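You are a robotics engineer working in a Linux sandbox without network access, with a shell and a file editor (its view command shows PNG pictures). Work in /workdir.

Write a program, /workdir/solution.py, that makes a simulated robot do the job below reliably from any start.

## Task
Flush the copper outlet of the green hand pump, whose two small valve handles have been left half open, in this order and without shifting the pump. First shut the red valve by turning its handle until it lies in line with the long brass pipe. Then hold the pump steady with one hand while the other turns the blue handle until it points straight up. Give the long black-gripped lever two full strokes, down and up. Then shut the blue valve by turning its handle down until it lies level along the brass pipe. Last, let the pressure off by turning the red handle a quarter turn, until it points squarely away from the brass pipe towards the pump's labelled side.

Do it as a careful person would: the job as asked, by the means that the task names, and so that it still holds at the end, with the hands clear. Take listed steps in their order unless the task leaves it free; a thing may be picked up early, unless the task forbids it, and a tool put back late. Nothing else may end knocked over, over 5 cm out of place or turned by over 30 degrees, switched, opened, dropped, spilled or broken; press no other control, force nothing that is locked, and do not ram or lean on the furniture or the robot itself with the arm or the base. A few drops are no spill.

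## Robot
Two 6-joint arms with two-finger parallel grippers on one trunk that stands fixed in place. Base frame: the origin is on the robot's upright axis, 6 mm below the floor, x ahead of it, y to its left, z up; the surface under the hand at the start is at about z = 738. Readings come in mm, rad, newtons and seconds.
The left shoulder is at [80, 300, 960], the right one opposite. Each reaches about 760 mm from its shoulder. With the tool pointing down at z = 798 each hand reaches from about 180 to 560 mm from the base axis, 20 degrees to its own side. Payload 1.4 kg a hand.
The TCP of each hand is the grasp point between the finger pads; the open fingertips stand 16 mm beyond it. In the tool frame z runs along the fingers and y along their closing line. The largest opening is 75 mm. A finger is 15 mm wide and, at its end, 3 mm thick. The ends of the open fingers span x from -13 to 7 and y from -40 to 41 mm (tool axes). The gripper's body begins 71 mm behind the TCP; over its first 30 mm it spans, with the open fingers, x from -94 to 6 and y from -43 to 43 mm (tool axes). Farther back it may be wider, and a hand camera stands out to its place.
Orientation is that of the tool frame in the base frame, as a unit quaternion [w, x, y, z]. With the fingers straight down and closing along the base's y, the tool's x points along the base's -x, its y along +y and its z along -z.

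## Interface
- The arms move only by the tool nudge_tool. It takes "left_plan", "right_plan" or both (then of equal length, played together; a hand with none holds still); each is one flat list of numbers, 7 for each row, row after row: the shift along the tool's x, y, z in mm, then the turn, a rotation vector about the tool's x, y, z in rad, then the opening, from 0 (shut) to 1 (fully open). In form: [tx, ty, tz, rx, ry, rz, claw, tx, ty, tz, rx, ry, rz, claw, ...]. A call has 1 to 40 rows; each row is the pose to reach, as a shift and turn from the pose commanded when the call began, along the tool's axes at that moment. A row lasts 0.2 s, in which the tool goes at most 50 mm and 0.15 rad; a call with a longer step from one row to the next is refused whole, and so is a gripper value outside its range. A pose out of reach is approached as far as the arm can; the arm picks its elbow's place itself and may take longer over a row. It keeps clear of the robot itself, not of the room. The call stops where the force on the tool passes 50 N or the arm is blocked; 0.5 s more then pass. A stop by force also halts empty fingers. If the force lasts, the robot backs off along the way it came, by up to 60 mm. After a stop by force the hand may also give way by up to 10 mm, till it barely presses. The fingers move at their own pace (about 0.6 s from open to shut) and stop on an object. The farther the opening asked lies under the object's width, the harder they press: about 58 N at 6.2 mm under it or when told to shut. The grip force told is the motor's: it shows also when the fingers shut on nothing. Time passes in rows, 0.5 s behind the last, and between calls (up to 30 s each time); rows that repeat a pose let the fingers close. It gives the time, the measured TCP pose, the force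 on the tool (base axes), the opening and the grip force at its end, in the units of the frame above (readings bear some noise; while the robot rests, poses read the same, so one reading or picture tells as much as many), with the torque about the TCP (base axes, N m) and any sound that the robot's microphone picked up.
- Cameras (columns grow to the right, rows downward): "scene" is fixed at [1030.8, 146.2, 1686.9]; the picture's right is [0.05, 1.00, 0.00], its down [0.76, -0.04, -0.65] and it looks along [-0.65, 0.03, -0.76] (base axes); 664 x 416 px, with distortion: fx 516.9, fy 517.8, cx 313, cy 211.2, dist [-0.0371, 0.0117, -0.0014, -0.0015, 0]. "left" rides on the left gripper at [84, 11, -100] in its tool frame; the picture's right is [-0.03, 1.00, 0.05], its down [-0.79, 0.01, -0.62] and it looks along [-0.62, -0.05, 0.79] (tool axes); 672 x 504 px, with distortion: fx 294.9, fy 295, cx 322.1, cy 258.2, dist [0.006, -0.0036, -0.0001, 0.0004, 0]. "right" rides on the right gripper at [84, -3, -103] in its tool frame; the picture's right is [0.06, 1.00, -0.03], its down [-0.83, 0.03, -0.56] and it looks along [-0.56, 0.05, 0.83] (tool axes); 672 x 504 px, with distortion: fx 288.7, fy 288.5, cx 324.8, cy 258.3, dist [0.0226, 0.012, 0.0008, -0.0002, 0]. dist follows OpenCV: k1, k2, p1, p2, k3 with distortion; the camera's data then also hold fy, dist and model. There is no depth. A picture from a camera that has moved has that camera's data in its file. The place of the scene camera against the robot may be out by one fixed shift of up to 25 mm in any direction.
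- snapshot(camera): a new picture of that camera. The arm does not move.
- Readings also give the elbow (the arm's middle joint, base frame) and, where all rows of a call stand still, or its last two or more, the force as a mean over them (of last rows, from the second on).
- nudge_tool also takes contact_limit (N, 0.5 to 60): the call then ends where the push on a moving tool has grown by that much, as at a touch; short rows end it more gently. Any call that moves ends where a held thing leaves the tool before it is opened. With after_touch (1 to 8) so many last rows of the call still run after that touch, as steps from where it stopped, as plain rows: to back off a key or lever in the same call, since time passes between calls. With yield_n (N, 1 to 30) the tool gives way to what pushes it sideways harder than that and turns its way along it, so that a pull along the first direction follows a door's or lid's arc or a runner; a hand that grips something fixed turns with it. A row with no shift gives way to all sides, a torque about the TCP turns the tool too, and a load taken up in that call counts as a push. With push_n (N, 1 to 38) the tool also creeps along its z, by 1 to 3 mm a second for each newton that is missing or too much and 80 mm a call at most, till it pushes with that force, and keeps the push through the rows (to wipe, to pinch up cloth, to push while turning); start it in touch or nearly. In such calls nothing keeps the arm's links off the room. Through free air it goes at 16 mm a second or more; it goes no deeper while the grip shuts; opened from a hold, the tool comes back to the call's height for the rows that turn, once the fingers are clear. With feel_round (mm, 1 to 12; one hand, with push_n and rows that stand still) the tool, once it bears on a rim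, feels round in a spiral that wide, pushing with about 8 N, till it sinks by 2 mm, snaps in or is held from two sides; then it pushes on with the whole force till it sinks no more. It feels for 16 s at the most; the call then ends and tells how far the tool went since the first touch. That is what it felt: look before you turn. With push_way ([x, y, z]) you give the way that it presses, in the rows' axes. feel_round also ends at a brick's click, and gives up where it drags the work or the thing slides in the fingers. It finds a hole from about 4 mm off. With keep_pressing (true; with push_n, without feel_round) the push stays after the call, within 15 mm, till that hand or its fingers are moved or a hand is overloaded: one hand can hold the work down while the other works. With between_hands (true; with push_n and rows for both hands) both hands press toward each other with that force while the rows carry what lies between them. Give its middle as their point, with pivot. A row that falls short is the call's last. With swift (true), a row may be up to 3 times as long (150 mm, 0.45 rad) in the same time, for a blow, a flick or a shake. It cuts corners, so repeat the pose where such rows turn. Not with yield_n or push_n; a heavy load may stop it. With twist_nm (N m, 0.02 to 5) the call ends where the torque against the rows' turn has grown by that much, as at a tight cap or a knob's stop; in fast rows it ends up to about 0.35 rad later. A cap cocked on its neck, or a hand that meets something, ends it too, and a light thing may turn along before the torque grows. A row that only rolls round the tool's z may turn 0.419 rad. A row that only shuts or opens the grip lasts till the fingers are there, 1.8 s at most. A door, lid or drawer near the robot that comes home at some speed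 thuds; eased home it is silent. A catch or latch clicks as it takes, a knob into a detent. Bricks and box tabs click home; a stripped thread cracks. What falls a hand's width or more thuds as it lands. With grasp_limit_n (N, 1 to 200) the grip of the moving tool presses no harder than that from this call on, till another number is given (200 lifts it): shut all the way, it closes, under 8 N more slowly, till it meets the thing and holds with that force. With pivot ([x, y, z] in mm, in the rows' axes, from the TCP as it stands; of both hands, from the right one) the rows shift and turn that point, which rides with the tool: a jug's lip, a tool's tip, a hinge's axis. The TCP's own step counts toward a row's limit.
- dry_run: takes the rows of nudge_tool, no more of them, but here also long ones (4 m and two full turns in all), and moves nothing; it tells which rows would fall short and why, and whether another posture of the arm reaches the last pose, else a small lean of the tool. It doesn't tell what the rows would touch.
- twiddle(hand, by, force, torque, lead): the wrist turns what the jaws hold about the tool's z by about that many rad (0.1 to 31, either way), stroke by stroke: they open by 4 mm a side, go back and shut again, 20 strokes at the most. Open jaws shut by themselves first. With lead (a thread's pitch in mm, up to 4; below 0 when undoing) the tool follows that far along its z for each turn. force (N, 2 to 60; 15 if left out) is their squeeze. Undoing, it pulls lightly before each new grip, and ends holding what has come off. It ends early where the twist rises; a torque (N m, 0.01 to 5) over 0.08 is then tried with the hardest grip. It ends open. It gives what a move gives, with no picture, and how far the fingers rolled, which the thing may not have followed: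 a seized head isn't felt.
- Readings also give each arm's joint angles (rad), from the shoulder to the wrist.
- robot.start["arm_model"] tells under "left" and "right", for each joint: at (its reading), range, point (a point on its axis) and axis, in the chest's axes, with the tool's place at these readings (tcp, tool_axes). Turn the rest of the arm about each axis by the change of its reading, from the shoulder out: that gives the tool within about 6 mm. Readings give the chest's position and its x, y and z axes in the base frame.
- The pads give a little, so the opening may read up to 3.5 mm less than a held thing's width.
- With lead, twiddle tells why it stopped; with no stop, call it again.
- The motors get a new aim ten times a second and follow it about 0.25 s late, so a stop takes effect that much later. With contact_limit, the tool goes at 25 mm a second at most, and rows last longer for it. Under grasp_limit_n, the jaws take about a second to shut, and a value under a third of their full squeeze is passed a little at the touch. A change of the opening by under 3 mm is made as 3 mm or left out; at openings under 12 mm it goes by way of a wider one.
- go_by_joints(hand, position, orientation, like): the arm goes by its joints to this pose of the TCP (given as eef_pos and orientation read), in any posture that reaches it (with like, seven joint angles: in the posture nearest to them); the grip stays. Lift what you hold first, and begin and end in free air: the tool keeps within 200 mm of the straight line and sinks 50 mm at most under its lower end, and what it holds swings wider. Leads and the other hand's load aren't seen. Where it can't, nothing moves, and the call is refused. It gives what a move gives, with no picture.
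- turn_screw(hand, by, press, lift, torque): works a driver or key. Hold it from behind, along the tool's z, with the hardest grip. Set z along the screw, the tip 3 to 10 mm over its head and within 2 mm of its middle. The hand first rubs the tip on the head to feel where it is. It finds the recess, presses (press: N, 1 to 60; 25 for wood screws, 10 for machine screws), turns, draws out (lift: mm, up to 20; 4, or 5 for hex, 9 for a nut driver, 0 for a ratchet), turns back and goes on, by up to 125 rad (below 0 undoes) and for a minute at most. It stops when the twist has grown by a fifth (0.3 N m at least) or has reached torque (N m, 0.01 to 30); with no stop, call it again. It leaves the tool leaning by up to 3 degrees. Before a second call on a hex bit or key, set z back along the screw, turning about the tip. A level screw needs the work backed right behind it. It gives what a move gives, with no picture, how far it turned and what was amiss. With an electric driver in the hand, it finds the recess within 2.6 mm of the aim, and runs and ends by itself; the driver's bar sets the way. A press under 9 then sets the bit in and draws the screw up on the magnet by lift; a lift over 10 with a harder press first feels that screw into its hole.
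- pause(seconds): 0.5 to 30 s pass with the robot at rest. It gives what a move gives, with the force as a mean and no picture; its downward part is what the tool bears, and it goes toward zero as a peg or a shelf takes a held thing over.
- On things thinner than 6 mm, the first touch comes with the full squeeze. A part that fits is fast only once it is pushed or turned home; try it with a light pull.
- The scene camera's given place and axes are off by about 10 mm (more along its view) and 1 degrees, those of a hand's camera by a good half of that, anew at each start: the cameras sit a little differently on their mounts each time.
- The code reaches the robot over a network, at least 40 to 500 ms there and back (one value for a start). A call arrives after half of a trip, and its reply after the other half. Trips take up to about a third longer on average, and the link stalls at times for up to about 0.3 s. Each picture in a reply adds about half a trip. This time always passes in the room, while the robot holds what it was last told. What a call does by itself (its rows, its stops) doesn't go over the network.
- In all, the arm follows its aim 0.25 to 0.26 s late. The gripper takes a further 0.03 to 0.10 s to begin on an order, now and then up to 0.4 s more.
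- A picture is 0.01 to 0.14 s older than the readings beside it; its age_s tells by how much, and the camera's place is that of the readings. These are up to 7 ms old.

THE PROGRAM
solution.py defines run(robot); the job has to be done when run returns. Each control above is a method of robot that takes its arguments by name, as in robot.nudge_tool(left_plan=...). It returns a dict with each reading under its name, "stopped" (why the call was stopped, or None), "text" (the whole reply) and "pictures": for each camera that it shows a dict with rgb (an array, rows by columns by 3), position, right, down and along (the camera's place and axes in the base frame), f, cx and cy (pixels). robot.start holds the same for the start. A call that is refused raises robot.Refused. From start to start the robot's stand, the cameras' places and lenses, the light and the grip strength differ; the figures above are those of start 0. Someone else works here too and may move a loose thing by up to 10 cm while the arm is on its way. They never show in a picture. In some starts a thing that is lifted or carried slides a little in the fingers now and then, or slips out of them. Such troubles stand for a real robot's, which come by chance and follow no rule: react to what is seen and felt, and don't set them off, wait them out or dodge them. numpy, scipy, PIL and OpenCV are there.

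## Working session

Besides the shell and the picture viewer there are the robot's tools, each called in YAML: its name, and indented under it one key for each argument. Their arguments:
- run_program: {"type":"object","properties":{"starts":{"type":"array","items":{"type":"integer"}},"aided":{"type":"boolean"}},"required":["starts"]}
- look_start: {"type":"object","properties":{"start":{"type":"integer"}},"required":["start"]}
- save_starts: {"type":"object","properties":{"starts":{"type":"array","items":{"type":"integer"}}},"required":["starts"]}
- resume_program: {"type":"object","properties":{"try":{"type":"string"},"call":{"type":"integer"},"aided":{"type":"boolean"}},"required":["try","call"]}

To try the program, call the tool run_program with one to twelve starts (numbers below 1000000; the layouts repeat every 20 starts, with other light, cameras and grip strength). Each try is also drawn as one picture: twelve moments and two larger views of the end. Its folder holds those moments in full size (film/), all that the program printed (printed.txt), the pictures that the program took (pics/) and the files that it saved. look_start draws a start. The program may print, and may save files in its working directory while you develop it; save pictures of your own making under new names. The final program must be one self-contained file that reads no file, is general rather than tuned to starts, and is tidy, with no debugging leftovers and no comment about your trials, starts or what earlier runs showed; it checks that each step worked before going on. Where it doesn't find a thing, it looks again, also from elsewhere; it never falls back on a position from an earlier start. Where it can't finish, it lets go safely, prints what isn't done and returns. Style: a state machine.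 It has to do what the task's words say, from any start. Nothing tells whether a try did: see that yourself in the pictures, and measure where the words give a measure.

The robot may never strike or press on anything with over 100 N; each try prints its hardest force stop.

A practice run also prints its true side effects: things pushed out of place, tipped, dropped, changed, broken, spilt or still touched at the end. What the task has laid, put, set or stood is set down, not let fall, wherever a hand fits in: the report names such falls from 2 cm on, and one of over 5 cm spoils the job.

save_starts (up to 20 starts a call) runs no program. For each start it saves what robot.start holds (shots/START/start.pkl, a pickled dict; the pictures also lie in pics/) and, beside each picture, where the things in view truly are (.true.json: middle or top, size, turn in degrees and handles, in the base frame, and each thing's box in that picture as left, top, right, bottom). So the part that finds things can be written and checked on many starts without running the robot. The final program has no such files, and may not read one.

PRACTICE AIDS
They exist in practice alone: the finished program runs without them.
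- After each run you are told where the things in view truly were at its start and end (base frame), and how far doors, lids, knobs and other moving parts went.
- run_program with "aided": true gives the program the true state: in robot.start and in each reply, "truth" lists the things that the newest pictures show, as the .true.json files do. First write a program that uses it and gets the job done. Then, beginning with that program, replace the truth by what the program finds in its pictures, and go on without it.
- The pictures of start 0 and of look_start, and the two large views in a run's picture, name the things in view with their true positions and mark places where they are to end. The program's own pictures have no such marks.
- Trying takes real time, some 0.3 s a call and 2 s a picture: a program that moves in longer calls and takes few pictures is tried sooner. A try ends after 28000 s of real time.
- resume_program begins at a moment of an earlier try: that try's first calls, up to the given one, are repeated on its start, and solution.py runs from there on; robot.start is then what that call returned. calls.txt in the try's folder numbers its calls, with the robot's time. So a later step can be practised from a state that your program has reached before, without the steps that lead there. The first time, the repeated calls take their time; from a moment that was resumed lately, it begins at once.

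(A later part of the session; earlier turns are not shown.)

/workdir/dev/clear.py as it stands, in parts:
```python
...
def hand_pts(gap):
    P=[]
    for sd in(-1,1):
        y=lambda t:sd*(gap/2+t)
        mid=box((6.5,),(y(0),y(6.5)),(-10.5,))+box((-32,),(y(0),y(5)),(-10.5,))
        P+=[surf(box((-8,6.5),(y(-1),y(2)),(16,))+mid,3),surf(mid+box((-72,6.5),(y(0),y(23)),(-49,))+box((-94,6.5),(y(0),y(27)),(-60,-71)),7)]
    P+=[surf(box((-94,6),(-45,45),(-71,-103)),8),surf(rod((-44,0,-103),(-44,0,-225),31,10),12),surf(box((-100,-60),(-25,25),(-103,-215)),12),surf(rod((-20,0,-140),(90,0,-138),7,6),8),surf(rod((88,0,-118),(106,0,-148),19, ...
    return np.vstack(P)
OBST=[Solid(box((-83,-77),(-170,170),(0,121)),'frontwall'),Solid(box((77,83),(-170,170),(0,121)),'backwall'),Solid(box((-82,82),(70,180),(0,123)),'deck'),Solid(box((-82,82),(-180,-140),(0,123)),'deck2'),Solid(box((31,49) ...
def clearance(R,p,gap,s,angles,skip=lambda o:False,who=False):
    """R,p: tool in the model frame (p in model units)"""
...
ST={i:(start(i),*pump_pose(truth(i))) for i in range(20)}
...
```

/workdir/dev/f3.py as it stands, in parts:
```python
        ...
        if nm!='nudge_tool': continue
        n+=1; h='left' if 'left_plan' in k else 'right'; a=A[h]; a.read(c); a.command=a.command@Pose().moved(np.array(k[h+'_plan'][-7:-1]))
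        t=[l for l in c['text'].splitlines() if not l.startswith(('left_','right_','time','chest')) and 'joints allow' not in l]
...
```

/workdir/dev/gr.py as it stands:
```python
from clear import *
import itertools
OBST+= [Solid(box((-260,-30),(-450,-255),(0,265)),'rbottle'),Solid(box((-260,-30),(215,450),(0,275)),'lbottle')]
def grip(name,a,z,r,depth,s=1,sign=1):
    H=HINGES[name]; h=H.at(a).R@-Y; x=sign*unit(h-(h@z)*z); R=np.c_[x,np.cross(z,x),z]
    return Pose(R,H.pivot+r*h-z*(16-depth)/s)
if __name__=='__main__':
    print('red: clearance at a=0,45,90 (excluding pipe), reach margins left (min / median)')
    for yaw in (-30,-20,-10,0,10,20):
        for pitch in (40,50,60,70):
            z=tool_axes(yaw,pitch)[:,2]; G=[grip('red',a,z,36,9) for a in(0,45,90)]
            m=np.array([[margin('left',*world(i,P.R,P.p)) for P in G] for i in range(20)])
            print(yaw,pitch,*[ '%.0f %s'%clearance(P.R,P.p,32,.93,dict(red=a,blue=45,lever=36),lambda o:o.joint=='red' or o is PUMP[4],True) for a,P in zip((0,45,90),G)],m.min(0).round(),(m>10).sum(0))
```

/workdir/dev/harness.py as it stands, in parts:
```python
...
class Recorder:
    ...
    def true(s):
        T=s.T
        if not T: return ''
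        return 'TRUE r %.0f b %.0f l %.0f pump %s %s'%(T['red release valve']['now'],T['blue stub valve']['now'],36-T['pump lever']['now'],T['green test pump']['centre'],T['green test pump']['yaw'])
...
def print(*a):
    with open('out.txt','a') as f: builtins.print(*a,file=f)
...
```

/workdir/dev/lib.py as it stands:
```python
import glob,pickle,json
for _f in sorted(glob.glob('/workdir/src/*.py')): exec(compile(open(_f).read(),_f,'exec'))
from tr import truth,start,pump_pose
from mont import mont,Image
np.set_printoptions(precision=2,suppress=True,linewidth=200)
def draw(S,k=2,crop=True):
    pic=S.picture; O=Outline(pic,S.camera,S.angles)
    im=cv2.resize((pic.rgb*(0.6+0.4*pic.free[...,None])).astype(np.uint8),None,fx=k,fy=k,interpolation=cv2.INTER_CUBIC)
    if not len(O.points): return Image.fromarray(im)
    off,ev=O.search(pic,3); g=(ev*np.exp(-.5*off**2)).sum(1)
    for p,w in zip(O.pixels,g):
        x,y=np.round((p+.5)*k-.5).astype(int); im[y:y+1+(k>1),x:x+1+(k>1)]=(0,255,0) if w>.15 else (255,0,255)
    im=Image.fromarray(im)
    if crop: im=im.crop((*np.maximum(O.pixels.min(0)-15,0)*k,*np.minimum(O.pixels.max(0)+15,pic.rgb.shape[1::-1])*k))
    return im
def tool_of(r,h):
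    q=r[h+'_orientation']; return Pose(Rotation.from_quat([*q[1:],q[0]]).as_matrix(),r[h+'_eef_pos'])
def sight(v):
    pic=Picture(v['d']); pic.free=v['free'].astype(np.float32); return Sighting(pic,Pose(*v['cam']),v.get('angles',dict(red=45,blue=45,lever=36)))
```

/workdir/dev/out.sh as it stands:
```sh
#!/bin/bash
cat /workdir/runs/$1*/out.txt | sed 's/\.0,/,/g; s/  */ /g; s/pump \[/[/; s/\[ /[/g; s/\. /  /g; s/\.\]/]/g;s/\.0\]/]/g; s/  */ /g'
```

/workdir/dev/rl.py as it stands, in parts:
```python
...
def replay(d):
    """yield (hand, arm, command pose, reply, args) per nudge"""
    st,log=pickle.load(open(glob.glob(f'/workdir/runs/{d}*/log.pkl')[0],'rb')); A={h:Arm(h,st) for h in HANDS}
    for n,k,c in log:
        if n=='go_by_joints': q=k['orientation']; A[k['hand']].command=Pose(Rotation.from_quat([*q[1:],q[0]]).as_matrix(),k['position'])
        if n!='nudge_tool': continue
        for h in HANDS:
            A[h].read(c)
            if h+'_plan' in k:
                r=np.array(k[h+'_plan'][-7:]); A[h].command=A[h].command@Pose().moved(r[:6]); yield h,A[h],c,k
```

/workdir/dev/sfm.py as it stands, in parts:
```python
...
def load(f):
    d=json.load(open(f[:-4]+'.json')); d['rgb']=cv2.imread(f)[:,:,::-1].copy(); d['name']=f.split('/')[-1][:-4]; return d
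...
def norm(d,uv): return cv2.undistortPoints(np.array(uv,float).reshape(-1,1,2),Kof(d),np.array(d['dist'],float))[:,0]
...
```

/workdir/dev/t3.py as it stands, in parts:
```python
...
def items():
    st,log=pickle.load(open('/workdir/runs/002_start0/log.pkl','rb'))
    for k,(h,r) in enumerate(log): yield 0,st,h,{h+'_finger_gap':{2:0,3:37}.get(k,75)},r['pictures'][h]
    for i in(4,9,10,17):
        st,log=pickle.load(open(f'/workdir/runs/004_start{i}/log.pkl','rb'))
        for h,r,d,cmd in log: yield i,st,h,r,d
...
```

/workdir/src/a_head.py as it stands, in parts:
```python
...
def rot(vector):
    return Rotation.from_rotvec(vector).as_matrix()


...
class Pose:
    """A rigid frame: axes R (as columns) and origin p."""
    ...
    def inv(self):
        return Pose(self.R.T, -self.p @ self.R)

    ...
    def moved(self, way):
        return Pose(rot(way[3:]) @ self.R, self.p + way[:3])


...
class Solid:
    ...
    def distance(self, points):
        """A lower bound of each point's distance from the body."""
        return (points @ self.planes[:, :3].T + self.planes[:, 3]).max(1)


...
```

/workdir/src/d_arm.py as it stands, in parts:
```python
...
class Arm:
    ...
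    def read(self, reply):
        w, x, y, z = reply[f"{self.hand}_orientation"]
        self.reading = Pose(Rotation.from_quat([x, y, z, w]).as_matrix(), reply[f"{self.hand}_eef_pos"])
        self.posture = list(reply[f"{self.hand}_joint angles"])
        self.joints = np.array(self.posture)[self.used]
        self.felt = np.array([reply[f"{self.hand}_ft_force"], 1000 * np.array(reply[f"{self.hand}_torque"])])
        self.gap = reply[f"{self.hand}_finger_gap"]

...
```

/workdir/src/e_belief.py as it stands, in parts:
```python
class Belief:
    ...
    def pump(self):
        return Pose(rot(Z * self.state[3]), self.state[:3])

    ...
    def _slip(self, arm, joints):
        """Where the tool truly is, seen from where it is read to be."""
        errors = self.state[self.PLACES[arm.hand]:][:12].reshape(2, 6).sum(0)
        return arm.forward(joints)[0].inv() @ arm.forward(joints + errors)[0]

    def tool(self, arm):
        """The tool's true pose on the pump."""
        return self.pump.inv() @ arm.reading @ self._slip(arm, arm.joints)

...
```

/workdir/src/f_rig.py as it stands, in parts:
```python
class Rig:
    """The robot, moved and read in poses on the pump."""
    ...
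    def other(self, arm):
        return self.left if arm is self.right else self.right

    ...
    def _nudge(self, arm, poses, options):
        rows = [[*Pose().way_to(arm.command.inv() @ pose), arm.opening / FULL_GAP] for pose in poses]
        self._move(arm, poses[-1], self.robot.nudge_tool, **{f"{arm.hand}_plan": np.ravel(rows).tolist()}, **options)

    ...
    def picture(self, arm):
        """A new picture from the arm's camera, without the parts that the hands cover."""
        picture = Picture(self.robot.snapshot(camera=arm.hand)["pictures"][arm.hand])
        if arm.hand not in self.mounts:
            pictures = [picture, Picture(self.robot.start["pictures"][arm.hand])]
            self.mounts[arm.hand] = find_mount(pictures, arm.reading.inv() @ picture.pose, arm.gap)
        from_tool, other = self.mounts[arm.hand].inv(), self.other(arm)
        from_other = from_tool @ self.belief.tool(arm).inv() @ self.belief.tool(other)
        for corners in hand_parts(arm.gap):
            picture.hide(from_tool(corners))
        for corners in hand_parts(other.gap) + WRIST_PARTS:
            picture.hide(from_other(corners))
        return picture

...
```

run_program:
  starts: [3,5,6,7,9,11,12]
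  aided: true

```text
start 3: the program ran to its end; ended at 337 s after 242 calls; force stops 0; side effects: none; picture: runs/016_start3/film.png
truly, at the start (base frame, mm): red release valve middle [605.0, 176.0, 875.0], turned to 45.0 degrees (shut 0.0, open 90.0); green test pump middle [669.0, 161.0, 832.0], turned -85.0 degrees; blue stub valve middle [615.0, 29.0, 900.0], turned to 45.0 degrees (shut 0.0, open 90.0); pump lever middle [707.0, 160.0, 1021.0], turned to -0.0 degrees (shut 0.0, open 36.0); narrow waste elbow middle [510.0, -274.0, 734.0], turned -30.0 degrees; lid middle [514.0, 462.0, 940.0], turned -47.0 degrees; cleaner bottle middle [514.0, 462.0, 831.0], turned -47.0 degrees; lid middle [567.0, -164.0, 893.0], turned 151.0 degrees; furniture polish can middle [567.0, -164.0, 806.0], turned 151.0 degrees; swept waste bend middle [541.0, -431.0, 737.0], turned -162.0 degrees; wide waste elbow middle [601.0, -265.0, 737.0], turned -54.0 degrees; waste pipe adaptor middle [627.0, -367.0, 736.0], turned -85.0 degrees; brass blanking cap middle [627.0, 128.0, 879.0], turned -85.0 degrees; pump piston middle [698.0, 263.0, 903.0], slid to 0.0 (shut 0.0, open 39.0); small clip jaw middle [659.0, 397.0, 750.0], turned to -5.0 degrees (shut -5.0, open 20.0); swept waste tee middle [666.0, -315.0, 736.0], turned -50.0 degrees
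truly, at the end (base frame, mm): red release valve middle [597.0, 192.0, 875.0], turned to 90.0 degrees (shut 0.0, open 90.0); green test pump middle [669.0, 161.0, 832.0], turned -85.0 degrees; blue stub valve middle [615.0, 20.0, 878.0], turned to -0.0 degrees (shut 0.0, open 90.0); pump lever middle [707.0, 160.0, 1021.0], turned to -0.0 degrees (shut 0.0, open 36.0); lid middle [567.0, -164.0, 893.0], turned 151.0 degrees; lid middle [514.0, 462.0, 940.0], turned -47.0 degrees; pump gauge needle middle [603.0, 276.0, 908.0], turned to 0.0 degrees (shut 0.0, open 270.0); brass blanking cap middle [627.0, 129.0, 879.0], turned -85.0 degrees; furniture polish can middle [567.0, -164.0, 806.0], turned 151.0 degrees; cleaner bottle middle [514.0, 462.0, 831.0], turned -47.0 degrees
truly, parts that move: red release valve turns from 0 (shut) to 90 (open) degrees: 45 at the start, -0 to 90 on the way, 90 at the end; blue stub valve turns from 0 (shut) to 90 (open) degrees: 45 at the start, -0 to 90 on the way, -0 at the end; pump lever turns from 0 (shut) to 36 (open) degrees: -0 at the start, -0 to 36 on the way, -0 at the end; pump piston slides from 0 (shut) to 39 (open) mm: 0 at the start, 0 to 37.8 on the way, 0 at the end; small clip jaw turns from -5 (shut) to 20 (open) degrees: -5 at the start, -5 to -5 on the way, -5 at the end; large push-fit coupler collet slides from 0 (shut) to 1 (open) mm: -0 at the start, -0 to -0 on the way, -0 at the end; large push-fit coupler collar turns from 0 (shut) to 90 (open) degrees: -0 at the start, -0 to -0 on the way, -0 at the end; large push-fit coupler collar turns from 0 (shut) to 90 (open) degrees: -0 at the start, -0 to -0 on the way, -0 at the end

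start 5: the program ran to its end; ended at 351 s after 257 calls; force stops 0; side effects: none; picture: runs/016_start5/film.png
truly, at the start (base frame, mm): red release valve middle [574.0, 56.0, 967.0], turned to 45.0 degrees (shut 0.0, open 90.0); green test pump middle [639.0, 26.0, 920.0], turned -96.0 degrees; blue stub valve middle [552.0, -104.0, 994.0], turned to 45.0 degrees (shut 0.0, open 90.0); pump lever middle [680.0, 17.0, 1127.0], turned to -0.0 degrees (shut 0.0, open 36.0); narrow waste elbow middle [355.0, -347.0, 813.0], turned 1.0 degrees; wide waste elbow middle [473.0, -416.0, 816.0], turned -65.0 degrees; swept waste tee middle [531.0, -485.0, 815.0], turned -61.0 degrees; waste pipe adaptor middle [478.0, -532.0, 815.0], turned -96.0 degrees; small double pipe clip middle [606.0, -445.0, 799.0], turned -72.0 degrees; front right small clip lid middle [688.0, 281.0, 836.0], turned to -0.0 degrees (shut 0.0, open 150.0); large loose clip left lid middle [590.0, -524.0, 799.0], turned to 97.0 degrees (shut 0.0, open 150.0); swept waste bend middle [389.0, -606.0, 816.0], turned -130.0 degrees; clear pipe clip bag middle [710.0, -300.0, 823.0], turned -96.0 degrees; large double pipe clip middle [580.0, -567.0, 799.0], turned -69.0 degrees; front left small clip lid middle [704.0, 425.0, 836.0], turned to -0.0 degrees (shut 0.0, open 150.0); valve cap middle [522.0, -614.0, 832.0], turned -96.0 degrees
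truly, at the end (base frame, mm): red release valve middle [568.0, 75.0, 967.0], turned to 90.0 degrees (shut 0.0, open 90.0); green test pump middle [639.0, 26.0, 920.0], turned -96.0 degrees; blue stub valve middle [550.0, -114.0, 970.0], turned to -0.0 degrees (shut 0.0, open 90.0); pump lever middle [680.0, 17.0, 1127.0], turned to -0.0 degrees (shut 0.0, open 36.0); pump gauge needle middle [593.0, 164.0, 1003.0], turned to 0.0 degrees (shut 0.0, open 270.0); narrow waste elbow middle [355.0, -347.0, 813.0], turned 1.0 degrees; brass blanking cap middle [586.0, 0.0, 972.0], turned -96.0 degrees; pump piston middle [692.0, 129.0, 998.0], slid to 0.0 (shut 0.0, open 42.0); wide waste elbow middle [473.0, -416.0, 816.0], turned -65.0 degrees
truly, parts that move: red release valve turns from 0 (shut) to 90 (open) degrees: 45 at the start, -0 to 90 on the way, 90 at the end; blue stub valve turns from 0 (shut) to 90 (open) degrees: 45 at the start, -0 to 90 on the way, -0 at the end; pump lever turns from 0 (shut) to 36 (open) degrees: -0 at the start, -0 to 36 on the way, -0 at the end; front right small clip lid turns from 0 (shut) to 150 (open) degrees: -0 at the start, -0 to -0 on the way, -0 at the end; large loose clip left lid turns from 0 (shut) to 150 (open) degrees: 97 at the start, 97 to 97 on the way, 97 at the end; front left small clip lid turns from 0 (shut) to 150 (open) degrees: -0 at the start, -0 to -0 on the way, -0 at the end; pump piston slides from 0 (shut) to 42 (open) mm: 0 at the start, 0 to 41.4 on the way, 0 at the end; pump gauge needle turns from 0 (shut) to 270 (open) degrees: 0 at the start, 0 to 0 on the way, 0 at the end

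start 6: the program ran to its end; ended at 342 s after 249 calls; force stops 0; side effects: none; picture: runs/016_start6/film.png
truly, at the start (base frame, mm): red release valve middle [599.0, 124.0, 899.0], turned to 45.0 degrees (shut 0.0, open 90.0); green test pump middle [664.0, 106.0, 855.0], turned -87.0 degrees; blue stub valve middle [602.0, -26.0, 924.0], turned to 45.0 degrees (shut 0.0, open 90.0); pump lever middle [703.0, 104.0, 1048.0], turned to -0.0 degrees (shut 0.0, open 36.0); narrow waste elbow middle [459.0, -332.0, 755.0], turned -55.0 degrees; thick bleach bottle middle [491.0, 363.0, 861.0], turned -40.0 degrees; lid middle [491.0, 363.0, 978.0], turned -40.0 degrees; wide waste elbow middle [574.0, -325.0, 757.0], turned -57.0 degrees; waste pipe adaptor middle [596.0, -431.0, 756.0], turned -88.0 degrees; swept waste bend middle [504.0, -519.0, 758.0], turned -154.0 degrees; swept waste tee middle [638.0, -380.0, 757.0], turned -53.0 degrees; small clip jaw middle [697.0, -304.0, 741.0], turned to -5.0 degrees (shut -5.0, open 20.0); small double pipe clip middle [701.0, -332.0, 741.0], turned -63.0 degrees; small loose clip left lid middle [706.0, -309.0, 741.0], turned to -0.0 degrees (shut 0.0, open 150.0); valve cap middle [648.0, -501.0, 772.0], turned -87.0 degrees; air admittance valve middle [648.0, -501.0, 752.0], turned -87.0 degrees
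truly, at the end (base frame, mm): red release valve middle [591.0, 142.0, 899.0], turned to 90.0 degrees (shut 0.0, open 90.0); green test pump middle [664.0, 106.0, 855.0], turned -87.0 degrees; blue stub valve middle [603.0, -35.0, 901.0], turned to -0.0 degrees (shut 0.0, open 90.0); pump lever middle [703.0, 104.0, 1048.0], turned to -0.0 degrees (shut 0.0, open 36.0); lid middle [491.0, 363.0, 978.0], turned -40.0 degrees; pump gauge needle middle [602.0, 227.0, 932.0], turned to 0.0 degrees (shut 0.0, open 270.0); thick bleach bottle middle [491.0, 363.0, 861.0], turned -40.0 degrees; brass blanking cap middle [619.0, 75.0, 903.0], turned -87.0 degrees; narrow waste elbow middle [459.0, -332.0, 755.0], turned -55.0 degrees; pump piston middle [698.0, 209.0, 928.0], slid to 0.0 (shut 0.0, open 40.0)
truly, parts that move: red release valve turns from 0 (shut) to 90 (open) degrees: 45 at the start, -0 to 90 on the way, 90 at the end; blue stub valve turns from 0 (shut) to 90 (open) degrees: 45 at the start, -0 to 90 on the way, -0 at the end; pump lever turns from 0 (shut) to 36 (open) degrees: -0 at the start, -0 to 36 on the way, -0 at the end; small clip jaw turns from -5 (shut) to 20 (open) degrees: -5 at the start, -5 to -5 on the way, -5 at the end; small loose clip left lid turns from 0 (shut) to 150 (open) degrees: -0 at the start, -0 to -0 on the way, -0 at the end; large loose clip left lid turns from 0 (shut) to 150 (open) degrees: 97 at the start, 97 to 97 on the way, 97 at the end; pump piston slides from 0 (shut) to 40 (open) mm: 0 at the start, 0 to 38.7 on the way, 0 at the end; pump gauge needle turns from 0 (shut) to 270 (open) degrees: 0 at the start, 0 to 0 on the way, 0 at the end

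start 7: the program ran to its end; ended at 340 s after 242 calls; force stops 0; side effects: none; picture: runs/016_start7/film.png
truly, at the start (base frame, mm): red release valve middle [591.0, 100.0, 891.0], turned to 45.0 degrees (shut 0.0, open 90.0); green test pump middle [654.0, 77.0, 848.0], turned -91.0 degrees; blue stub valve middle [584.0, -48.0, 917.0], turned to 45.0 degrees (shut 0.0, open 90.0); pump lever middle [692.0, 72.0, 1038.0], turned to -0.0 degrees (shut 0.0, open 36.0); narrow waste elbow middle [444.0, -339.0, 750.0], turned -17.0 degrees; wide waste elbow middle [535.0, -340.0, 752.0], turned -61.0 degrees; pump gauge needle middle [601.0, 200.0, 925.0], turned to 0.0 degrees (shut 0.0, open 270.0); waste pipe adaptor middle [549.0, -446.0, 751.0], turned -92.0 degrees; swept waste tee middle [594.0, -398.0, 752.0], turned -57.0 degrees; swept waste bend middle [465.0, -517.0, 753.0], turned -119.0 degrees; small clip jaw middle [671.0, 315.0, 765.0], turned to -5.0 degrees (shut -5.0, open 20.0); small clip jaw middle [657.0, -328.0, 737.0], turned to -5.0 degrees (shut -5.0, open 20.0); small double pipe clip middle [659.0, -356.0, 737.0], turned -67.0 degrees; front right small clip lid middle [679.0, 314.0, 772.0], turned to -0.0 degrees (shut 0.0, open 150.0); small loose clip left lid middle [666.0, -334.0, 737.0], turned to -0.0 degrees (shut 0.0, open 150.0); valve cap middle [595.0, -518.0, 767.0], turned -91.0 degrees
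truly, at the end (base frame, mm): red release valve middle [585.0, 117.0, 891.0], turned to 90.0 degrees (shut 0.0, open 90.0); green test pump middle [654.0, 77.0, 848.0], turned -92.0 degrees; blue stub valve middle [583.0, -57.0, 894.0], turned to -0.0 degrees (shut 0.0, open 90.0); pump lever middle [691.0, 72.0, 1038.0], turned to -0.0 degrees (shut 0.0, open 36.0); pump gauge needle middle [601.0, 200.0, 925.0], turned to 0.0 degrees (shut 0.0, open 270.0); brass blanking cap middle [607.0, 50.0, 896.0], turned -92.0 degrees; narrow waste elbow middle [444.0, -339.0, 750.0], turned -17.0 degrees; pump piston middle [694.0, 176.0, 920.0], slid to 0.0 (shut 0.0, open 39.0)
truly, parts that move: red release valve turns from 0 (shut) to 90 (open) degrees: 45 at the start, -0 to 90 on the way, 90 at the end; blue stub valve turns from 0 (shut) to 90 (open) degrees: 45 at the start, -0 to 90 on the way, -0 at the end; pump lever turns from 0 (shut) to 36 (open) degrees: -0 at the start, -0 to 36 on the way, -0 at the end; pump gauge needle turns from 0 (shut) to 270 (open) degrees: 0 at the start, 0 to 0 on the way, 0 at the end; small clip jaw turns from -5 (shut) to 20 (open) degrees: -5 at the start, -5 to -5 on the way, -5 at the end; small clip jaw turns from -5 (shut) to 20 (open) degrees: -5 at the start, -5 to -5 on the way, -5 at the end; front right small clip lid turns from 0 (shut) to 150 (open) degrees: -0 at the start, -0 to -0 on the way, -0 at the end; small loose clip left lid turns from 0 (shut) to 150 (open) degrees: -0 at the start, -0 to -0 on the way, -0 at the end

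start 9: the program ran to its end; ended at 392 s after 250 calls; force stops 0; side effects: none; picture: runs/016_start9/film.png
truly, at the start (base frame, mm): red release valve middle [628.0, 77.0, 853.0], turned to 45.0 degrees (shut 0.0, open 90.0); green test pump middle [687.0, 52.0, 811.0], turned -95.0 degrees; blue stub valve middle [612.0, -66.0, 877.0], turned to 45.0 degrees (shut 0.0, open 90.0); pump lever middle [723.0, 45.0, 995.0], turned to -0.0 degrees (shut 0.0, open 36.0); narrow waste elbow middle [444.0, -314.0, 715.0], turned -22.0 degrees; wide waste elbow middle [550.0, -346.0, 718.0], turned -64.0 degrees; waste pipe adaptor middle [558.0, -449.0, 717.0], turned -95.0 degrees; swept waste tee middle [604.0, -406.0, 718.0], turned -60.0 degrees; swept waste bend middle [455.0, -530.0, 718.0], turned -127.0 degrees; small clip jaw middle [668.0, -341.0, 703.0], turned to -5.0 degrees (shut -5.0, open 20.0); small double pipe clip middle [669.0, -369.0, 703.0], turned -71.0 degrees; valve cap middle [598.0, -522.0, 732.0], turned -95.0 degrees; small loose clip left lid middle [677.0, -347.0, 703.0], turned to -0.0 degrees (shut 0.0, open 150.0); air admittance valve middle [598.0, -522.0, 713.0], turned -95.0 degrees; large push-fit elbow collet middle [544.0, -558.0, 713.0], slid to -0.0 (shut 0.0, open 1.0); large loose clip left lid middle [657.0, -439.0, 703.0], turned to 97.0 degrees (shut 0.0, open 150.0)
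truly, at the end (base frame, mm): red release valve middle [622.0, 94.0, 853.0], turned to 90.0 degrees (shut 0.0, open 90.0); green test pump middle [687.0, 52.0, 811.0], turned -95.0 degrees; blue stub valve middle [611.0, -75.0, 856.0], turned to -0.0 degrees (shut 0.0, open 90.0); pump lever middle [723.0, 45.0, 995.0], turned to -0.0 degrees (shut 0.0, open 36.0); pump gauge needle middle [642.0, 174.0, 885.0], turned to 0.0 degrees (shut 0.0, open 270.0); narrow waste elbow middle [444.0, -314.0, 715.0], turned -22.0 degrees
truly, parts that move: red release valve turns from 0 (shut) to 90 (open) degrees: 45 at the start, -0 to 90 on the way, 90 at the end; blue stub valve turns from 0 (shut) to 90 (open) degrees: 45 at the start, -0 to 90 on the way, -0 at the end; pump lever turns from 0 (shut) to 36 (open) degrees: -0 at the start, -0 to 36 on the way, -0 at the end; small clip jaw turns from -5 (shut) to 20 (open) degrees: -5 at the start, -5 to -5 on the way, -5 at the end; small loose clip left lid turns from 0 (shut) to 150 (open) degrees: -0 at the start, -0 to -0 on the way, -0 at the end; large push-fit elbow collet slides from 0 (shut) to 1 (open) mm: -0 at the start, -0 to -0 on the way, -0 at the end; large loose clip left lid turns from 0 (shut) to 150 (open) degrees: 97 at the start, 97 to 97 on the way, 97 at the end; pump gauge needle turns from 0 (shut) to 270 (open) degrees: 0 at the start, 0 to 0 on the way, 0 at the end

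start 11: the program ran to its end; ended at 376 s after 258 calls; force stops 0; side effects: none; picture: runs/016_start11/film.png
truly, at the start (base frame, mm): red release valve middle [566.0, 63.0, 996.0], turned to 45.0 degrees (shut 0.0, open 90.0); green test pump middle [636.0, 35.0, 948.0], turned -93.0 degrees; blue stub valve middle [552.0, -104.0, 1025.0], turned to 45.0 degrees (shut 0.0, open 90.0); pump lever middle [678.0, 28.0, 1163.0], turned to -0.0 degrees (shut 0.0, open 36.0); narrow waste elbow middle [374.0, -385.0, 836.0], turned -83.0 degrees; wide waste elbow middle [487.0, -433.0, 839.0], turned -62.0 degrees; swept waste tee middle [552.0, -501.0, 838.0], turned -58.0 degrees; waste pipe adaptor middle [499.0, -553.0, 838.0], turned -93.0 degrees; small loose clip left lid middle [635.0, -430.0, 821.0], turned to -0.0 degrees (shut 0.0, open 150.0); small double pipe clip middle [627.0, -456.0, 821.0], turned -69.0 degrees; small loose clip right lid middle [650.0, -469.0, 821.0], turned to -0.0 degrees (shut 0.0, open 150.0); large loose clip left lid middle [615.0, -538.0, 821.0], turned to 97.0 degrees (shut 0.0, open 150.0); long plastic pipe middle [718.0, 376.0, 851.0], turned -93.0 degrees; swept waste bend middle [441.0, -625.0, 839.0], turned -172.0 degrees; clear pipe clip bag middle [728.0, -300.0, 847.0], turned -93.0 degrees; pump piston middle [685.0, 146.0, 1029.0], slid to 0.0 (shut 0.0, open 44.0)
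truly, at the end (base frame, mm): red release valve middle [558.0, 84.0, 996.0], turned to 90.0 degrees (shut 0.0, open 90.0); green test pump middle [635.0, 35.0, 948.0], turned -94.0 degrees; blue stub valve middle [549.0, -114.0, 999.0], turned to -0.0 degrees (shut 0.0, open 90.0); pump lever middle [677.0, 28.0, 1163.0], turned to -0.0 degrees (shut 0.0, open 36.0); pump gauge needle middle [580.0, 177.0, 1034.0], turned to 0.0 degrees (shut 0.0, open 270.0); narrow waste elbow middle [374.0, -385.0, 836.0], turned -83.0 degrees; brass blanking cap middle [581.0, 7.0, 1001.0], turned -94.0 degrees; pump piston middle [685.0, 145.0, 1029.0], slid to 0.0 (shut 0.0, open 44.0); wide waste elbow middle [487.0, -433.0, 839.0], turned -62.0 degrees
truly, parts that move: red release valve turns from 0 (shut) to 90 (open) degrees: 45 at the start, -0 to 90 on the way, 90 at the end; blue stub valve turns from 0 (shut) to 90 (open) degrees: 45 at the start, -0 to 90 on the way, -0 at the end; pump lever turns from 0 (shut) to 36 (open) degrees: -0 at the start, -0 to 36 on the way, -0 at the end; small loose clip left lid turns from 0 (shut) to 150 (open) degrees: -0 at the start, -0 to -0 on the way, -0 at the end; small loose clip right lid turns from 0 (shut) to 150 (open) degrees: -0 at the start, -0 to -0 on the way, -0 at the end; large loose clip left lid turns from 0 (shut) to 150 (open) degrees: 97 at the start, 97 to 97 on the way, 97 at the end; pump piston slides from 0 (shut) to 44 (open) mm: 0 at the start, 0 to 43.1 on the way, 0 at the end; pump gauge needle turns from 0 (shut) to 270 (open) degrees: 0 at the start, 0 to 0 on the way, 0 at the end

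start 12: the program ran to its end; ended at 419 s after 240 calls; force stops 0; side effects: none; picture: runs/016_start12/film.png
truly, at the start (base frame, mm): red release valve middle [567.0, 47.0, 975.0], turned to 45.0 degrees (shut 0.0, open 90.0); green test pump middle [634.0, 20.0, 928.0], turned -93.0 degrees; blue stub valve middle [552.0, -114.0, 1003.0], turned to 45.0 degrees (shut 0.0, open 90.0); pump lever middle [675.0, 13.0, 1136.0], turned to -0.0 degrees (shut 0.0, open 36.0); narrow waste elbow middle [350.0, -401.0, 820.0], turned -29.0 degrees; wide waste elbow middle [488.0, -432.0, 823.0], turned -63.0 degrees; thick bleach bottle middle [576.0, 412.0, 935.0], turned 24.0 degrees; swept waste tee middle [550.0, -498.0, 823.0], turned -59.0 degrees; small clip jaw middle [662.0, 280.0, 837.0], turned to -5.0 degrees (shut -5.0, open 20.0); waste pipe adaptor middle [499.0, -548.0, 822.0], turned -94.0 degrees; small loose clip left lid middle [631.0, -430.0, 806.0], turned to -0.0 degrees (shut 0.0, open 150.0); front right small clip lid middle [671.0, 279.0, 844.0], turned to -0.0 degrees (shut 0.0, open 150.0); small double pipe clip middle [623.0, -455.0, 806.0], turned -70.0 degrees; small loose clip right lid middle [645.0, -468.0, 806.0], turned to -0.0 degrees (shut 0.0, open 150.0); wide waste pipe middle [502.0, 603.0, 820.0], turned -93.0 degrees; swept waste bend middle [397.0, -612.0, 823.0], turned -129.0 degrees
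truly, at the end (base frame, mm): red release valve middle [560.0, 67.0, 975.0], turned to 90.0 degrees (shut 0.0, open 90.0); green test pump middle [634.0, 20.0, 928.0], turned -94.0 degrees; blue stub valve middle [551.0, -124.0, 978.0], turned to -0.0 degrees (shut 0.0, open 90.0); pump lever middle [675.0, 13.0, 1136.0], turned to -0.0 degrees (shut 0.0, open 36.0); pump gauge needle middle [581.0, 158.0, 1012.0], turned to 0.0 degrees (shut 0.0, open 270.0); lid middle [576.0, 412.0, 1061.0], turned 24.0 degrees; narrow waste elbow middle [350.0, -401.0, 820.0], turned -29.0 degrees; brass blanking cap middle [582.0, -8.0, 980.0], turned -94.0 degrees; thick bleach bottle middle [576.0, 412.0, 935.0], turned 24.0 degrees; pump piston middle [682.0, 127.0, 1007.0], slid to 0.0 (shut 0.0, open 43.0); wide waste elbow middle [488.0, -432.0, 823.0], turned -63.0 degrees
truly, parts that move: red release valve turns from 0 (shut) to 90 (open) degrees: 45 at the start, -0 to 90 on the way, 90 at the end; blue stub valve turns from 0 (shut) to 90 (open) degrees: 45 at the start, -0 to 90 on the way, -0 at the end; pump lever turns from 0 (shut) to 36 (open) degrees: -0 at the start, -0 to 36 on the way, -0 at the end; small clip jaw turns from -5 (shut) to 20 (open) degrees: -5 at the start, -5 to -5 on the way, -5 at the end; small loose clip left lid turns from 0 (shut) to 150 (open) degrees: -0 at the start, -0 to -0 on the way, -0 at the end; front right small clip lid turns from 0 (shut) to 150 (open) degrees: -0 at the start, -0 to -0 on the way, -0 at the end; small loose clip right lid turns from 0 (shut) to 150 (open) degrees: -0 at the start, -0 to -0 on the way, -0 at the end; pump piston slides from 0 (shut) to 43 (open) mm: 0 at the start, 0 to 41.7 on the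 way, 0 at the end
```

```bash
cd /workdir && python dev/sum.py 016 | sed 's/ {#[0-9]* heard: thud}//g'
```

```text
== 016_start11
 r=44.0 b=44.0 l=36.0
red2 at[0,-1,0]lag7 | n17 end-13.7 true -0 ld0.8/1.2 gap16-19 z1..4 F10 r=0.0 hold[-1,1,-1]lag4 53.0
blue0 at[-2,1,0]lag3 | n11 end92.0 true 90 ld0.9/1.6 gap15-16 z-2..0 F11 b=89.0 l=36.0
lever6 at[0,0,-1]lag7 | n12 end-1.5 true 0 ld3.9/6.4 gap33-45 z-2..1 F15 | n12 end37.3 true 36 ld3.2/7.2 gap33-45 z1..4 F15 | n14 end-1.7 true 0 ld4.6/9.2 gap34-45 z-2..1 F14 | n14 end37.8 true 36 ld3.0/8.1 gap33-45 z1..4 F17 hold[-1,0,0]lag3 53.0
blue0 at[-1,0,0]lag3 | n18 end-4.5 true -0 ld1.0/1.3 gap15-17 z-1..1 F7 b=1.0
red8 at[0,1,0]lag5 | n18 end98.1 true 90 ld0.9/1.7 gap16-19 z-2..4 F7 r=90.0 DONE  minmatch [0.39, 89.0] [0.54, 173.0]
== 016_start12
 r=45.0 l=35.6 b=44.0
red2 at[-1,-2,3]lag4 | n14 end-7.7 true -0 ld0.8/1.1 gap16-17 z3..7 F8 r=-1.0 hold[1,1,-1]lag5 51.1
blue0 at[-1,2,-1]lag4 | n10 end92.2 true 90 ld0.9/1.4 gap14-16 z-4..-1 F9 b=89.0 l=36.0
lever3 at[-1,3,1]lag5 | n13 end-3.0 true 0 ld3.2/6.3 gap33-45 z-2..6 F13 | n13 end38.6 true 36 ld3.2/5.4 gap33-45 z3..6 F13 | n15 end-3.6 true 0 ld4.5/8.1 gap34-45 z-1..7 F17 | n14 end38.6 true 36 ld4.7/6.7 gap33-45 z3..7 F15 hold[2,0,0]lag5 51.1
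blue0 at[-1,-1,0]lag3 | n17 end-4.9 true -0 ld0.9/1.3 gap14-16 z-0..1 F5 b=1.0
red8 at[-1,0,0]lag5 | n16 end94.4 true 90 ld0.9/1.3 gap14-17 z-2..4 F7 r=89.0 DONE  minmatch [0.45, 71.0] [0.47, 146.0]
== 016_start3
 r=43.0 b=44.0 l=35.6
red0 at[0,1,0]lag4 | n8 end-0.6 true -0 ld0.2/0.6 gap14-14 z0..2 F4 r=3.0 hold[0,0,-1]lag4 46.6
blue0 at[-1,1,0]lag5 | n9 end91.1 true 90 ld0.9/1.6 gap13-14 z-4..-0 F17 b=89.0 l=36.0
lever0 at[1,0,0]lag6 | n15 end-4.7 true 0 ld3.2/7.3 gap33-46 z-3..3 F9 | n15 end39.6 true 36 ld1.4/3.6 gap33-45 z1..5 F10 | n16 end-4.5 true 0 ld3.6/7.1 gap34-45 z-3..3 F11 | n15 end39.7 true 36 ld1.4/6.4 gap34-45 z0..6 F12 hold[0,1,0]lag3 46.4
blue0 at[-3,0,0]lag7 | n18 end-4.6 true -0 ld0.9/1.4 gap13-15 z-0..1 F9 b=0.0
red8 at[-1,0,0]lag5 | n14 end91.2 true 90 ld0.2/0.8 gap13-14 z1..4 F5 r=89.0 DONE  minmatch [0.38, 150.0] [0.5, 200.0]
== 016_start5
 r=44.0 l=35.6 b=44.0
red1 at[-1,-3,0]lag5 | n11 end-2.8 true -0 ld0.8/1.0 gap16-16 z1..3 F9 {#41 ort by 0.0 mm and 0.052 rad)} r=0.0 R10/2 hold[1,0,-1]lag5 50.8
blue0 at[0,1,-1]lag4 | n9 end91.4 true 90 ld0.9/1.5 gap14-15 z-1..0 F9 b=89.0 l=36.0
lever3 at[-2,0,-1]lag6 | n15 end-3.5 true 0 ld4.1/8.1 gap34-45 z-2..5 F14 | n14 end38.8 true 36 ld3.9/8.9 gap34-45 z2..5 F16 | n15 end-3.0 true 0 ld3.6/6.3 gap33-45 z-4..4 F13 | n14 end38.9 true 36 ld4.5/7.3 gap33-46 z2..5 F17 hold[-1,0,0]lag4 50.8
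blue0 at[-1,1,0]lag2 | n18 end-5.6 true -0 ld1.0/1.2 gap14-16 z-1..1 F8 b=1.0
red8 at[0,2,1]lag2 | n16 end93.4 true 90 ld0.8/1.2 gap14-16 z-1..6 F8 r=90.0 DONE  minmatch [0.37, 126.0] [0.54, 158.0]
== 016_start6
 r=45.0 l=36.0 b=44.0
red0 at[-1,0,0]lag3 | n13 end-6.9 true -0 ld0.8/1.1 gap14-16 z2..3 F10 r=0.0 hold[-1,0,-1]lag4 47.4
blue0 at[2,-1,0]lag5 | n10 end92.9 true 90 ld0.9/1.5 gap13-14 z-3..-1 F10 b=89.0 l=36.0
lever0 at[1,-1,0]lag7 | n14 end-4.1 true 0 ld2.8/7.0 gap33-45 z-2..4 F11 | n15 end39.5 true 36 ld2.0/5.7 gap33-45 z1..6 F12 | n16 end-4.7 true 0 ld3.1/6.1 gap34-45 z-3..4 F12 | n15 end39.4 true 36 ld2.2/4.2 gap34-45 z2..6 F16 hold[1,0,0]lag3 47.4
blue0 at[1,0,-1]lag5 | n18 end-5.5 true -0 ld0.9/1.1 gap13-15 z-1..1 F9 b=0.0
red8 at[0,1,0]lag7 | n16 end94.1 true 90 ld0.8/1.1 gap13-16 z-2..4 F8 r=89.0 DONE  minmatch [0.46, 72.0] [0.53, 192.0]
== 016_start7
 r=44.0 l=35.6 b=45.0
red0 at[1,0,0]lag4 | n9 end-1.6 true -0 ld0.2/0.8 gap14-14 z0..4 F4 r=0.0 hold[1,2,0]lag2 46.8
blue0 at[1,-1,-1]lag4 | n10 end92.5 true 90 ld0.8/1.4 gap13-14 z-2..-1 F6 b=89.0 l=36.0
lever0 at[-1,-1,-1]lag6 | n14 end-3.9 true 0 ld3.4/6.1 gap34-45 z-4..3 F11 | n15 end39.8 true 36 ld3.0/5.0 gap34-45 z1..5 F10 | n16 end-4.4 true 0 ld4.1/6.3 gap33-45 z-3..2 F13 | n15 end39.7 true 36 ld3.0/4.5 gap33-45 z1..5 F9 hold[-1,3,0]lag4 46.8
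blue0 at[-2,0,0]lag4 | n17 end-4.6 true -0 ld0.8/1.2 gap13-15 z-0..2 F6 b=0.0
red8 at[-3,0,3]lag4 | n14 end91.6 true 90 ld0.1/0.8 gap13-14 z3..9 F7 r=89.0 DONE  minmatch [0.45, 100.0] [0.54, 214.0]
== 016_start9
 r=43.0 l=36.0 b=45.0
red0 at[1,-2,0]lag8 | n9 end-0.9 true -0 ld0.2/0.7 gap14-14 z1..4 F7 r=2.0 hold[-2,0,0]lag5 45.2
blue0 at[-1,3,-1]lag5 | n10 end92.6 true 90 ld0.8/1.4 gap12-13 z-2..-1 F9 b=89.0 l=36.0 look#87l:NONE
lever0 at[0,-2,0]lag8 | n13 end-1.4 true 0 ld4.2/7.1 gap34-45 z-3..4 F13 | n14 end40.5 true 36 ld2.4/6.0 gap34-45 z1..5 F18 | n16 end-2.3 true 0 ld4.4/8.2 gap34-45 z-3..5 F15 | n18 end41.3 true 36 ld4.0/6.4 gap33-45 z0..5 F15 hold[-1,0,-1]lag5 45.2
blue0 at[0,0,-1]lag5 | n17 end-4.4 true -0 ld0.8/1.2 gap13-14 z-1..1 F7 b=1.0
red8 at[0,3,2]lag4 | n14 end91.8 true 90 ld0.2/0.8 gap13-14 z2..7 F11 r=88.0 DONE  minmatch [0.44, 80.0] [0.49, 210.0]
```

```bash
cd /workdir && for r in 016_start11 016_start12 016_start7 015_start1/ 014_start4; do echo $r; dev/out.sh $r | awk '/take/{t=$2} match($0,/\[[0-9]+, -?[0-9]+, [0-9]+\] -[0-9.]+$/){p=substr($0,RSTART); if(p!=q&&q!="")print "  ",t,substr($0,1,110); q=p}'; done; dev/out.sh 016_start11 | tail -11 | cut -c1-100
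```

```text
016_start11
   blue  > 15.5 16.2 u -1.23 [1.7 4.1 0.3] 16.3 [5 -0 2] tq 0.99 r 0 b 19 l 36 [635, 35, 948] -93.0
   blue  > 9.2 10.0 u -1.26 [1.7 3.9 -0.1] 16.6 [2 -3 1] tq 0.88 r 0 b 13 l 36 [635, 35, 948] -94.0
016_start12
   blue  > 25.3 26.0 u -1.04 [-1.1 3.7 0 ] 15.8 [2 -1 0] tq 0.85 r 0 b 29 l 36 [634, 20, 928] -94.0
016_start7
   blue  > 19.0 19.4 u -1.06 [-1.9 3.3 -0.1] 14.4 [2 -1 2] tq 0.79 r 0 b 22 l 36 [654, 77, 848] -92.0
015_start1/
014_start4
   blue  > 3.9 4.6 u -1.35 [2 1 -1.2] 15.9 [1 -4 2] tq 0.91 r 0 b 8 l 36 [624, -2, 918] -94.0
 > 67.2 68.1 u 1.61 [6.3 -6.9 2.4] 19.2 [3 3 15] tq -0.88 r 56 b -0 l 36 [635, 35, 948] -94.0
 > 75.1 76.5 u 1.56 [5.9 -7.8 1.8] 19.2 [-4 4 11] tq -0.98 r 66 b -0 l 36 [635, 35, 948] -94.0
 > 83.5 84.7 u 1.49 [4.6 -8.3 0.2] 18.7 [4 2 17] tq -0.88 r 74 b -0 l 36 [635, 35, 948] -94.0
 > 90.0 91.8 u 1.43 [3.3 -7.7 -1 ] 18.0 [5 2 17] tq -0.78 r 83 b -0 l 36 [635, 35, 948] -94.0
 > 95.3 97.1 u 1.34 [3.5 -5 -1.7] 16.8 [-4 2 13] tq -0.97 r 90 b -0 l 36 [635, 35, 948] -94.0
 > 100.6 98.1 u 1.25 [3 -5.2 -1.5] 17.0 [-1 -0 16] tq -1.67 r 90 b -0 l 36 [635, 35, 948] -94.0
turned red 90.0 True
 fingers 28 27.6 [1.4 0.5 -0.4] 0.1 TRUE r 90 b -0 l 36 [635, 35, 948] -94.0
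look#256 left 0.58 478 [-0.7 2.3 0.1] s 1.076
 measure red 90.0 TRUE r 90 b -0 l 36 [635, 35, 948] -94.0
Done: the outlet is flushed, the blue valve is shut and the red valve is open.cat: '/workdir/runs/015_start1/*/out.txt': No such file or directory
```

```bash
cd /workdir/dev && export OMP_NUM_THREADS=1 && cat > c12.py <<'E'
from gr import *
import clear,sys,types
from scipy.spatial import cKDTree
from multiprocessing import Pool
BOX=OBST[-2:]; del OBST[-2:]
def one(d):
    st,log=pickle.load(open(d+'/log.pkl','rb')); r=Rig(types.SimpleNamespace(start=st))
    fin=[c['est'][2] for n,k,c in log if 'est' in c][-1]; best={}; pics=0
    def note(key,v,*w):
        if v<best.get(key,(999,))[0]: best[key]=(round(v),*w)
    for i,(n,k,c) in enumerate(log):
        if n=='snapshot': pics+=1
        if n!='nudge_tool': continue
        a=r.left if 'left_plan' in k else r.right; o=r.other(a); rows=np.reshape(k[a.hand+'_plan'],(-1,7))
        r.belief.state=c['est'][2] if pics>3 else fin; s=r.belief.scale; ang=c['est'][3]
        P=[a.command@Pose().moved(x[:6]) for x in rows]; free0=np.linalg.norm(a.command.p-a.reading.p)<12; p0=a.reading.p
        a.command=P[-1]; [b.read(c) for b in r.arms]
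        if not free0 or np.linalg.norm(a.command.p-a.reading.p)>12: P=[a.reading]
        transit=np.linalg.norm(a.reading.p-p0)>30
        tree=cKDTree(r.belief.tool(o)(hand_pts(round(o.gap))))
        for j,Q in enumerate(P):
            T=r.belief.pump.inv()@Q@r.belief._slip(a,a.joints); pts=T(hand_pts(round(a.gap)))
            note('hands',tree.query(pts,distance_upper_bound=200)[0].min(),i)
            if i>1:
                for b in BOX: note(b.material,b.distance(pts/s).min()*s,i,a.hand[0])
            if transit and j>0:
                v,w=clearance(T.R,T.p/s,a.gap,s,ang,who=True); note('pump0' if i<2 else 'pump',v,i,a.hand[0],w[:12] if w else '')
    return d.split('/')[-1]+' '+' '.join(k+str(v).replace(' ','').replace("'",'') for k,v in best.items())
if __name__=='__main__':
    for l in Pool(6).map(one,[d for p in sys.argv[1:] for d in sorted(glob.glob(f'/workdir/runs/{p}*'))]): print(l)
E
nproc; time python c12.py 015 016
```

```text
1
015_start1 rbottle(-18,202,r) lbottle(23,50,l) pump(0,156,l,black[40.-) hands(54,209)
015_start19 pump0(920,1,r,) rbottle(-19,201,r) lbottle(13,38,l) pump(0,152,l,black[40.-) hands(49,208)
015_start8 pump0(949,0,l,) rbottle(-15,204,r) lbottle(16,47,l) pump(-2,159,l,black[40.-) hands(47,39)
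016_start11 pump0(93,0,l,frontwall[-8) rbottle(-15,207,r) lbottle(27,170,l) pump(1,159,l,black[40.-) hands(56,214)
016_start12 rbottle(0,200,r) lbottle(22,80,l) hands(55,207) pump(-2,154,l,black[40.-)
016_start3 pump0(941,0,l,) rbottle(-13,203,r) lbottle(15,40,l) pump(1,155,l,black[40.-) hands(52,210)
016_start5 rbottle(-19,209,r) lbottle(22,170,l) pump(0,162,l,black[40.-) hands(56,216)
016_start6 pump0(960,0,l,) rbottle(-20,208,r) lbottle(18,212,l) pump(-1,160,l,black[40.-) hands(52,35)
016_start7 pump0(939,0,l,) rbottle(-14,203,r) lbottle(14,44,l) pump(0,156,l,black[40.-) hands(48,32)
016_start9 pump0(914,0,l,) rbottle(-10,203,r) lbottle(12,44,l) pump(-1,158,l,black[40.-) hands(54,210)
real	0m18.991s
user	0m35.940s
sys	0m0.389s
```

```bash
cd /workdir/dev && export OMP_NUM_THREADS=1 && cat > c13.py <<'E'
from gr import *
import sys,types
B=[]
for i in range(20):
    _,o,a,s=ST[i]; T=[]
    for c in ('scene','left','right'): T+=json.load(open(f'/workdir/shots/{i}/pics/000_{c}.true.json'))['things']
    seen=set()
    for t in T:
        if any(k in t['name'] for k in ('pump','valve','blanking')) or tuple(t['centre']) in seen: continue
        seen.add(tuple(t['centre'])); p=rot(-Z*a)@(np.array(t['centre'])-o)/s; top=p[2]+t['size'][2]/2/s
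        if top>110 and p[0]<60 and abs(p[1])<520: B.append((i,t['name'][:9],p[0],p[1],max(t['size'][:2])/2/s,top))
def pts_of(d):
    st,log=pickle.load(open(f'/workdir/runs/{d}/log.pkl','rb')); r=Rig(types.SimpleNamespace(start=st)); out=[]
    for i,(n,k,c) in enumerate(log):
        if n!='nudge_tool': continue
        a=r.left if 'left_plan' in k else r.right; rows=np.reshape(k[a.hand+'_plan'],(-1,7)); r.belief.state=c['est'][2]
        P=[a.command@Pose().moved(x[:6]) for x in rows]; free0=np.linalg.norm(a.command.p-a.reading.p)<12
        a.command=P[-1]; [b.read(c) for b in r.arms]
        if not free0 or np.linalg.norm(a.command.p-a.reading.p)>12: P=[a.reading]
        if i>5: out+=[(i,j,len(P),a.hand[0],(r.belief.pump.inv()@Q@r.belief._slip(a,a.joints))(hand_pts(round(a.gap)))/r.belief.scale) for j,Q in enumerate(P)]
    return out
if __name__=='__main__':
  print('right',sorted({(b[1],round(b[2]),round(b[3]),round(b[4]),round(b[5])) for b in B if b[3]<0 and b[1]!='furniture'}))
  for d in sys.argv[1:]:
    O=pts_of(d); res=[]
    for b in B:
        res.append(min((round(np.maximum(np.hypot(P[:,0]-b[2],P[:,1]-b[3])-b[4],P[:,2]-b[5]).min()),i,j,n,h,b[0],b[1]) for i,j,n,h,P in O))
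    print(d,[r for r in sorted(res) if r[4]=='r'][:3],[r for r in sorted(res) if r[4]=='l'][:3])
E
python c13.py 016_start9 016_start6 016_start11
```

```text
Traceback (most recent call last):
  File "/workdir/dev/c13.py", line 10, in <module>
    seen.add(tuple(t['centre'])); p=rot(-Z*a)@(np.array(t['centre'])-o)/s; top=p[2]+t['size'][2]/2/s
                                                                                    ~^^^^^^^^
KeyError: 'size'
```

```bash
cd /workdir/dev && export OMP_NUM_THREADS=1 && sed -i "s/or tuple(t\['centre'\]) in seen: continue/or 'size' not in t or tuple(t['centre']) in seen: continue/" c13.py && python c13.py 016_start9 016_start6 016_start11
```

```text
right [('lid', -176, -281, 29, 216), ('lid', -170, -315, 29, 215), ('lid', -163, -329, 18, 267), ('lid', -140, -332, 29, 215), ('lid', -100, -327, 28, 215), ('thick ble', -163, -329, 44, 263)]
016_start9 [(9, 194, 0, 1, 'r', 1, 'lid'), (11, 194, 0, 1, 'r', 1, 'furniture'), (28, 203, 4, 17, 'r', 2, 'thick ble')] [(28, 39, 2, 4, 'l', 15, 'thick ble'), (28, 41, 1, 2, 'l', 6, 'thick ble'), (30, 44, 0, 2, 'l', 8, 'cream cle')]
016_start6 [(12, 208, 2, 17, 'r', 1, 'lid'), (15, 198, 0, 1, 'r', 1, 'furniture'), (19, 208, 4, 17, 'r', 2, 'thick ble')] [(33, 43, 0, 2, 'l', 6, 'thick ble'), (33, 43, 0, 2, 'l', 15, 'thick ble'), (34, 46, 0, 2, 'l', 8, 'cream cle')]
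016_start11 [(12, 207, 2, 17, 'r', 1, 'lid'), (18, 207, 1, 17, 'r', 1, 'furniture'), (21, 207, 5, 17, 'r', 2, 'thick ble')] [(39, 86, 5, 6, 'l', 15, 'thick ble'), (40, 86, 4, 6, 'l', 6, 'thick ble'), (41, 49, 0, 2, 'l', 8, 'cream cle')]
```

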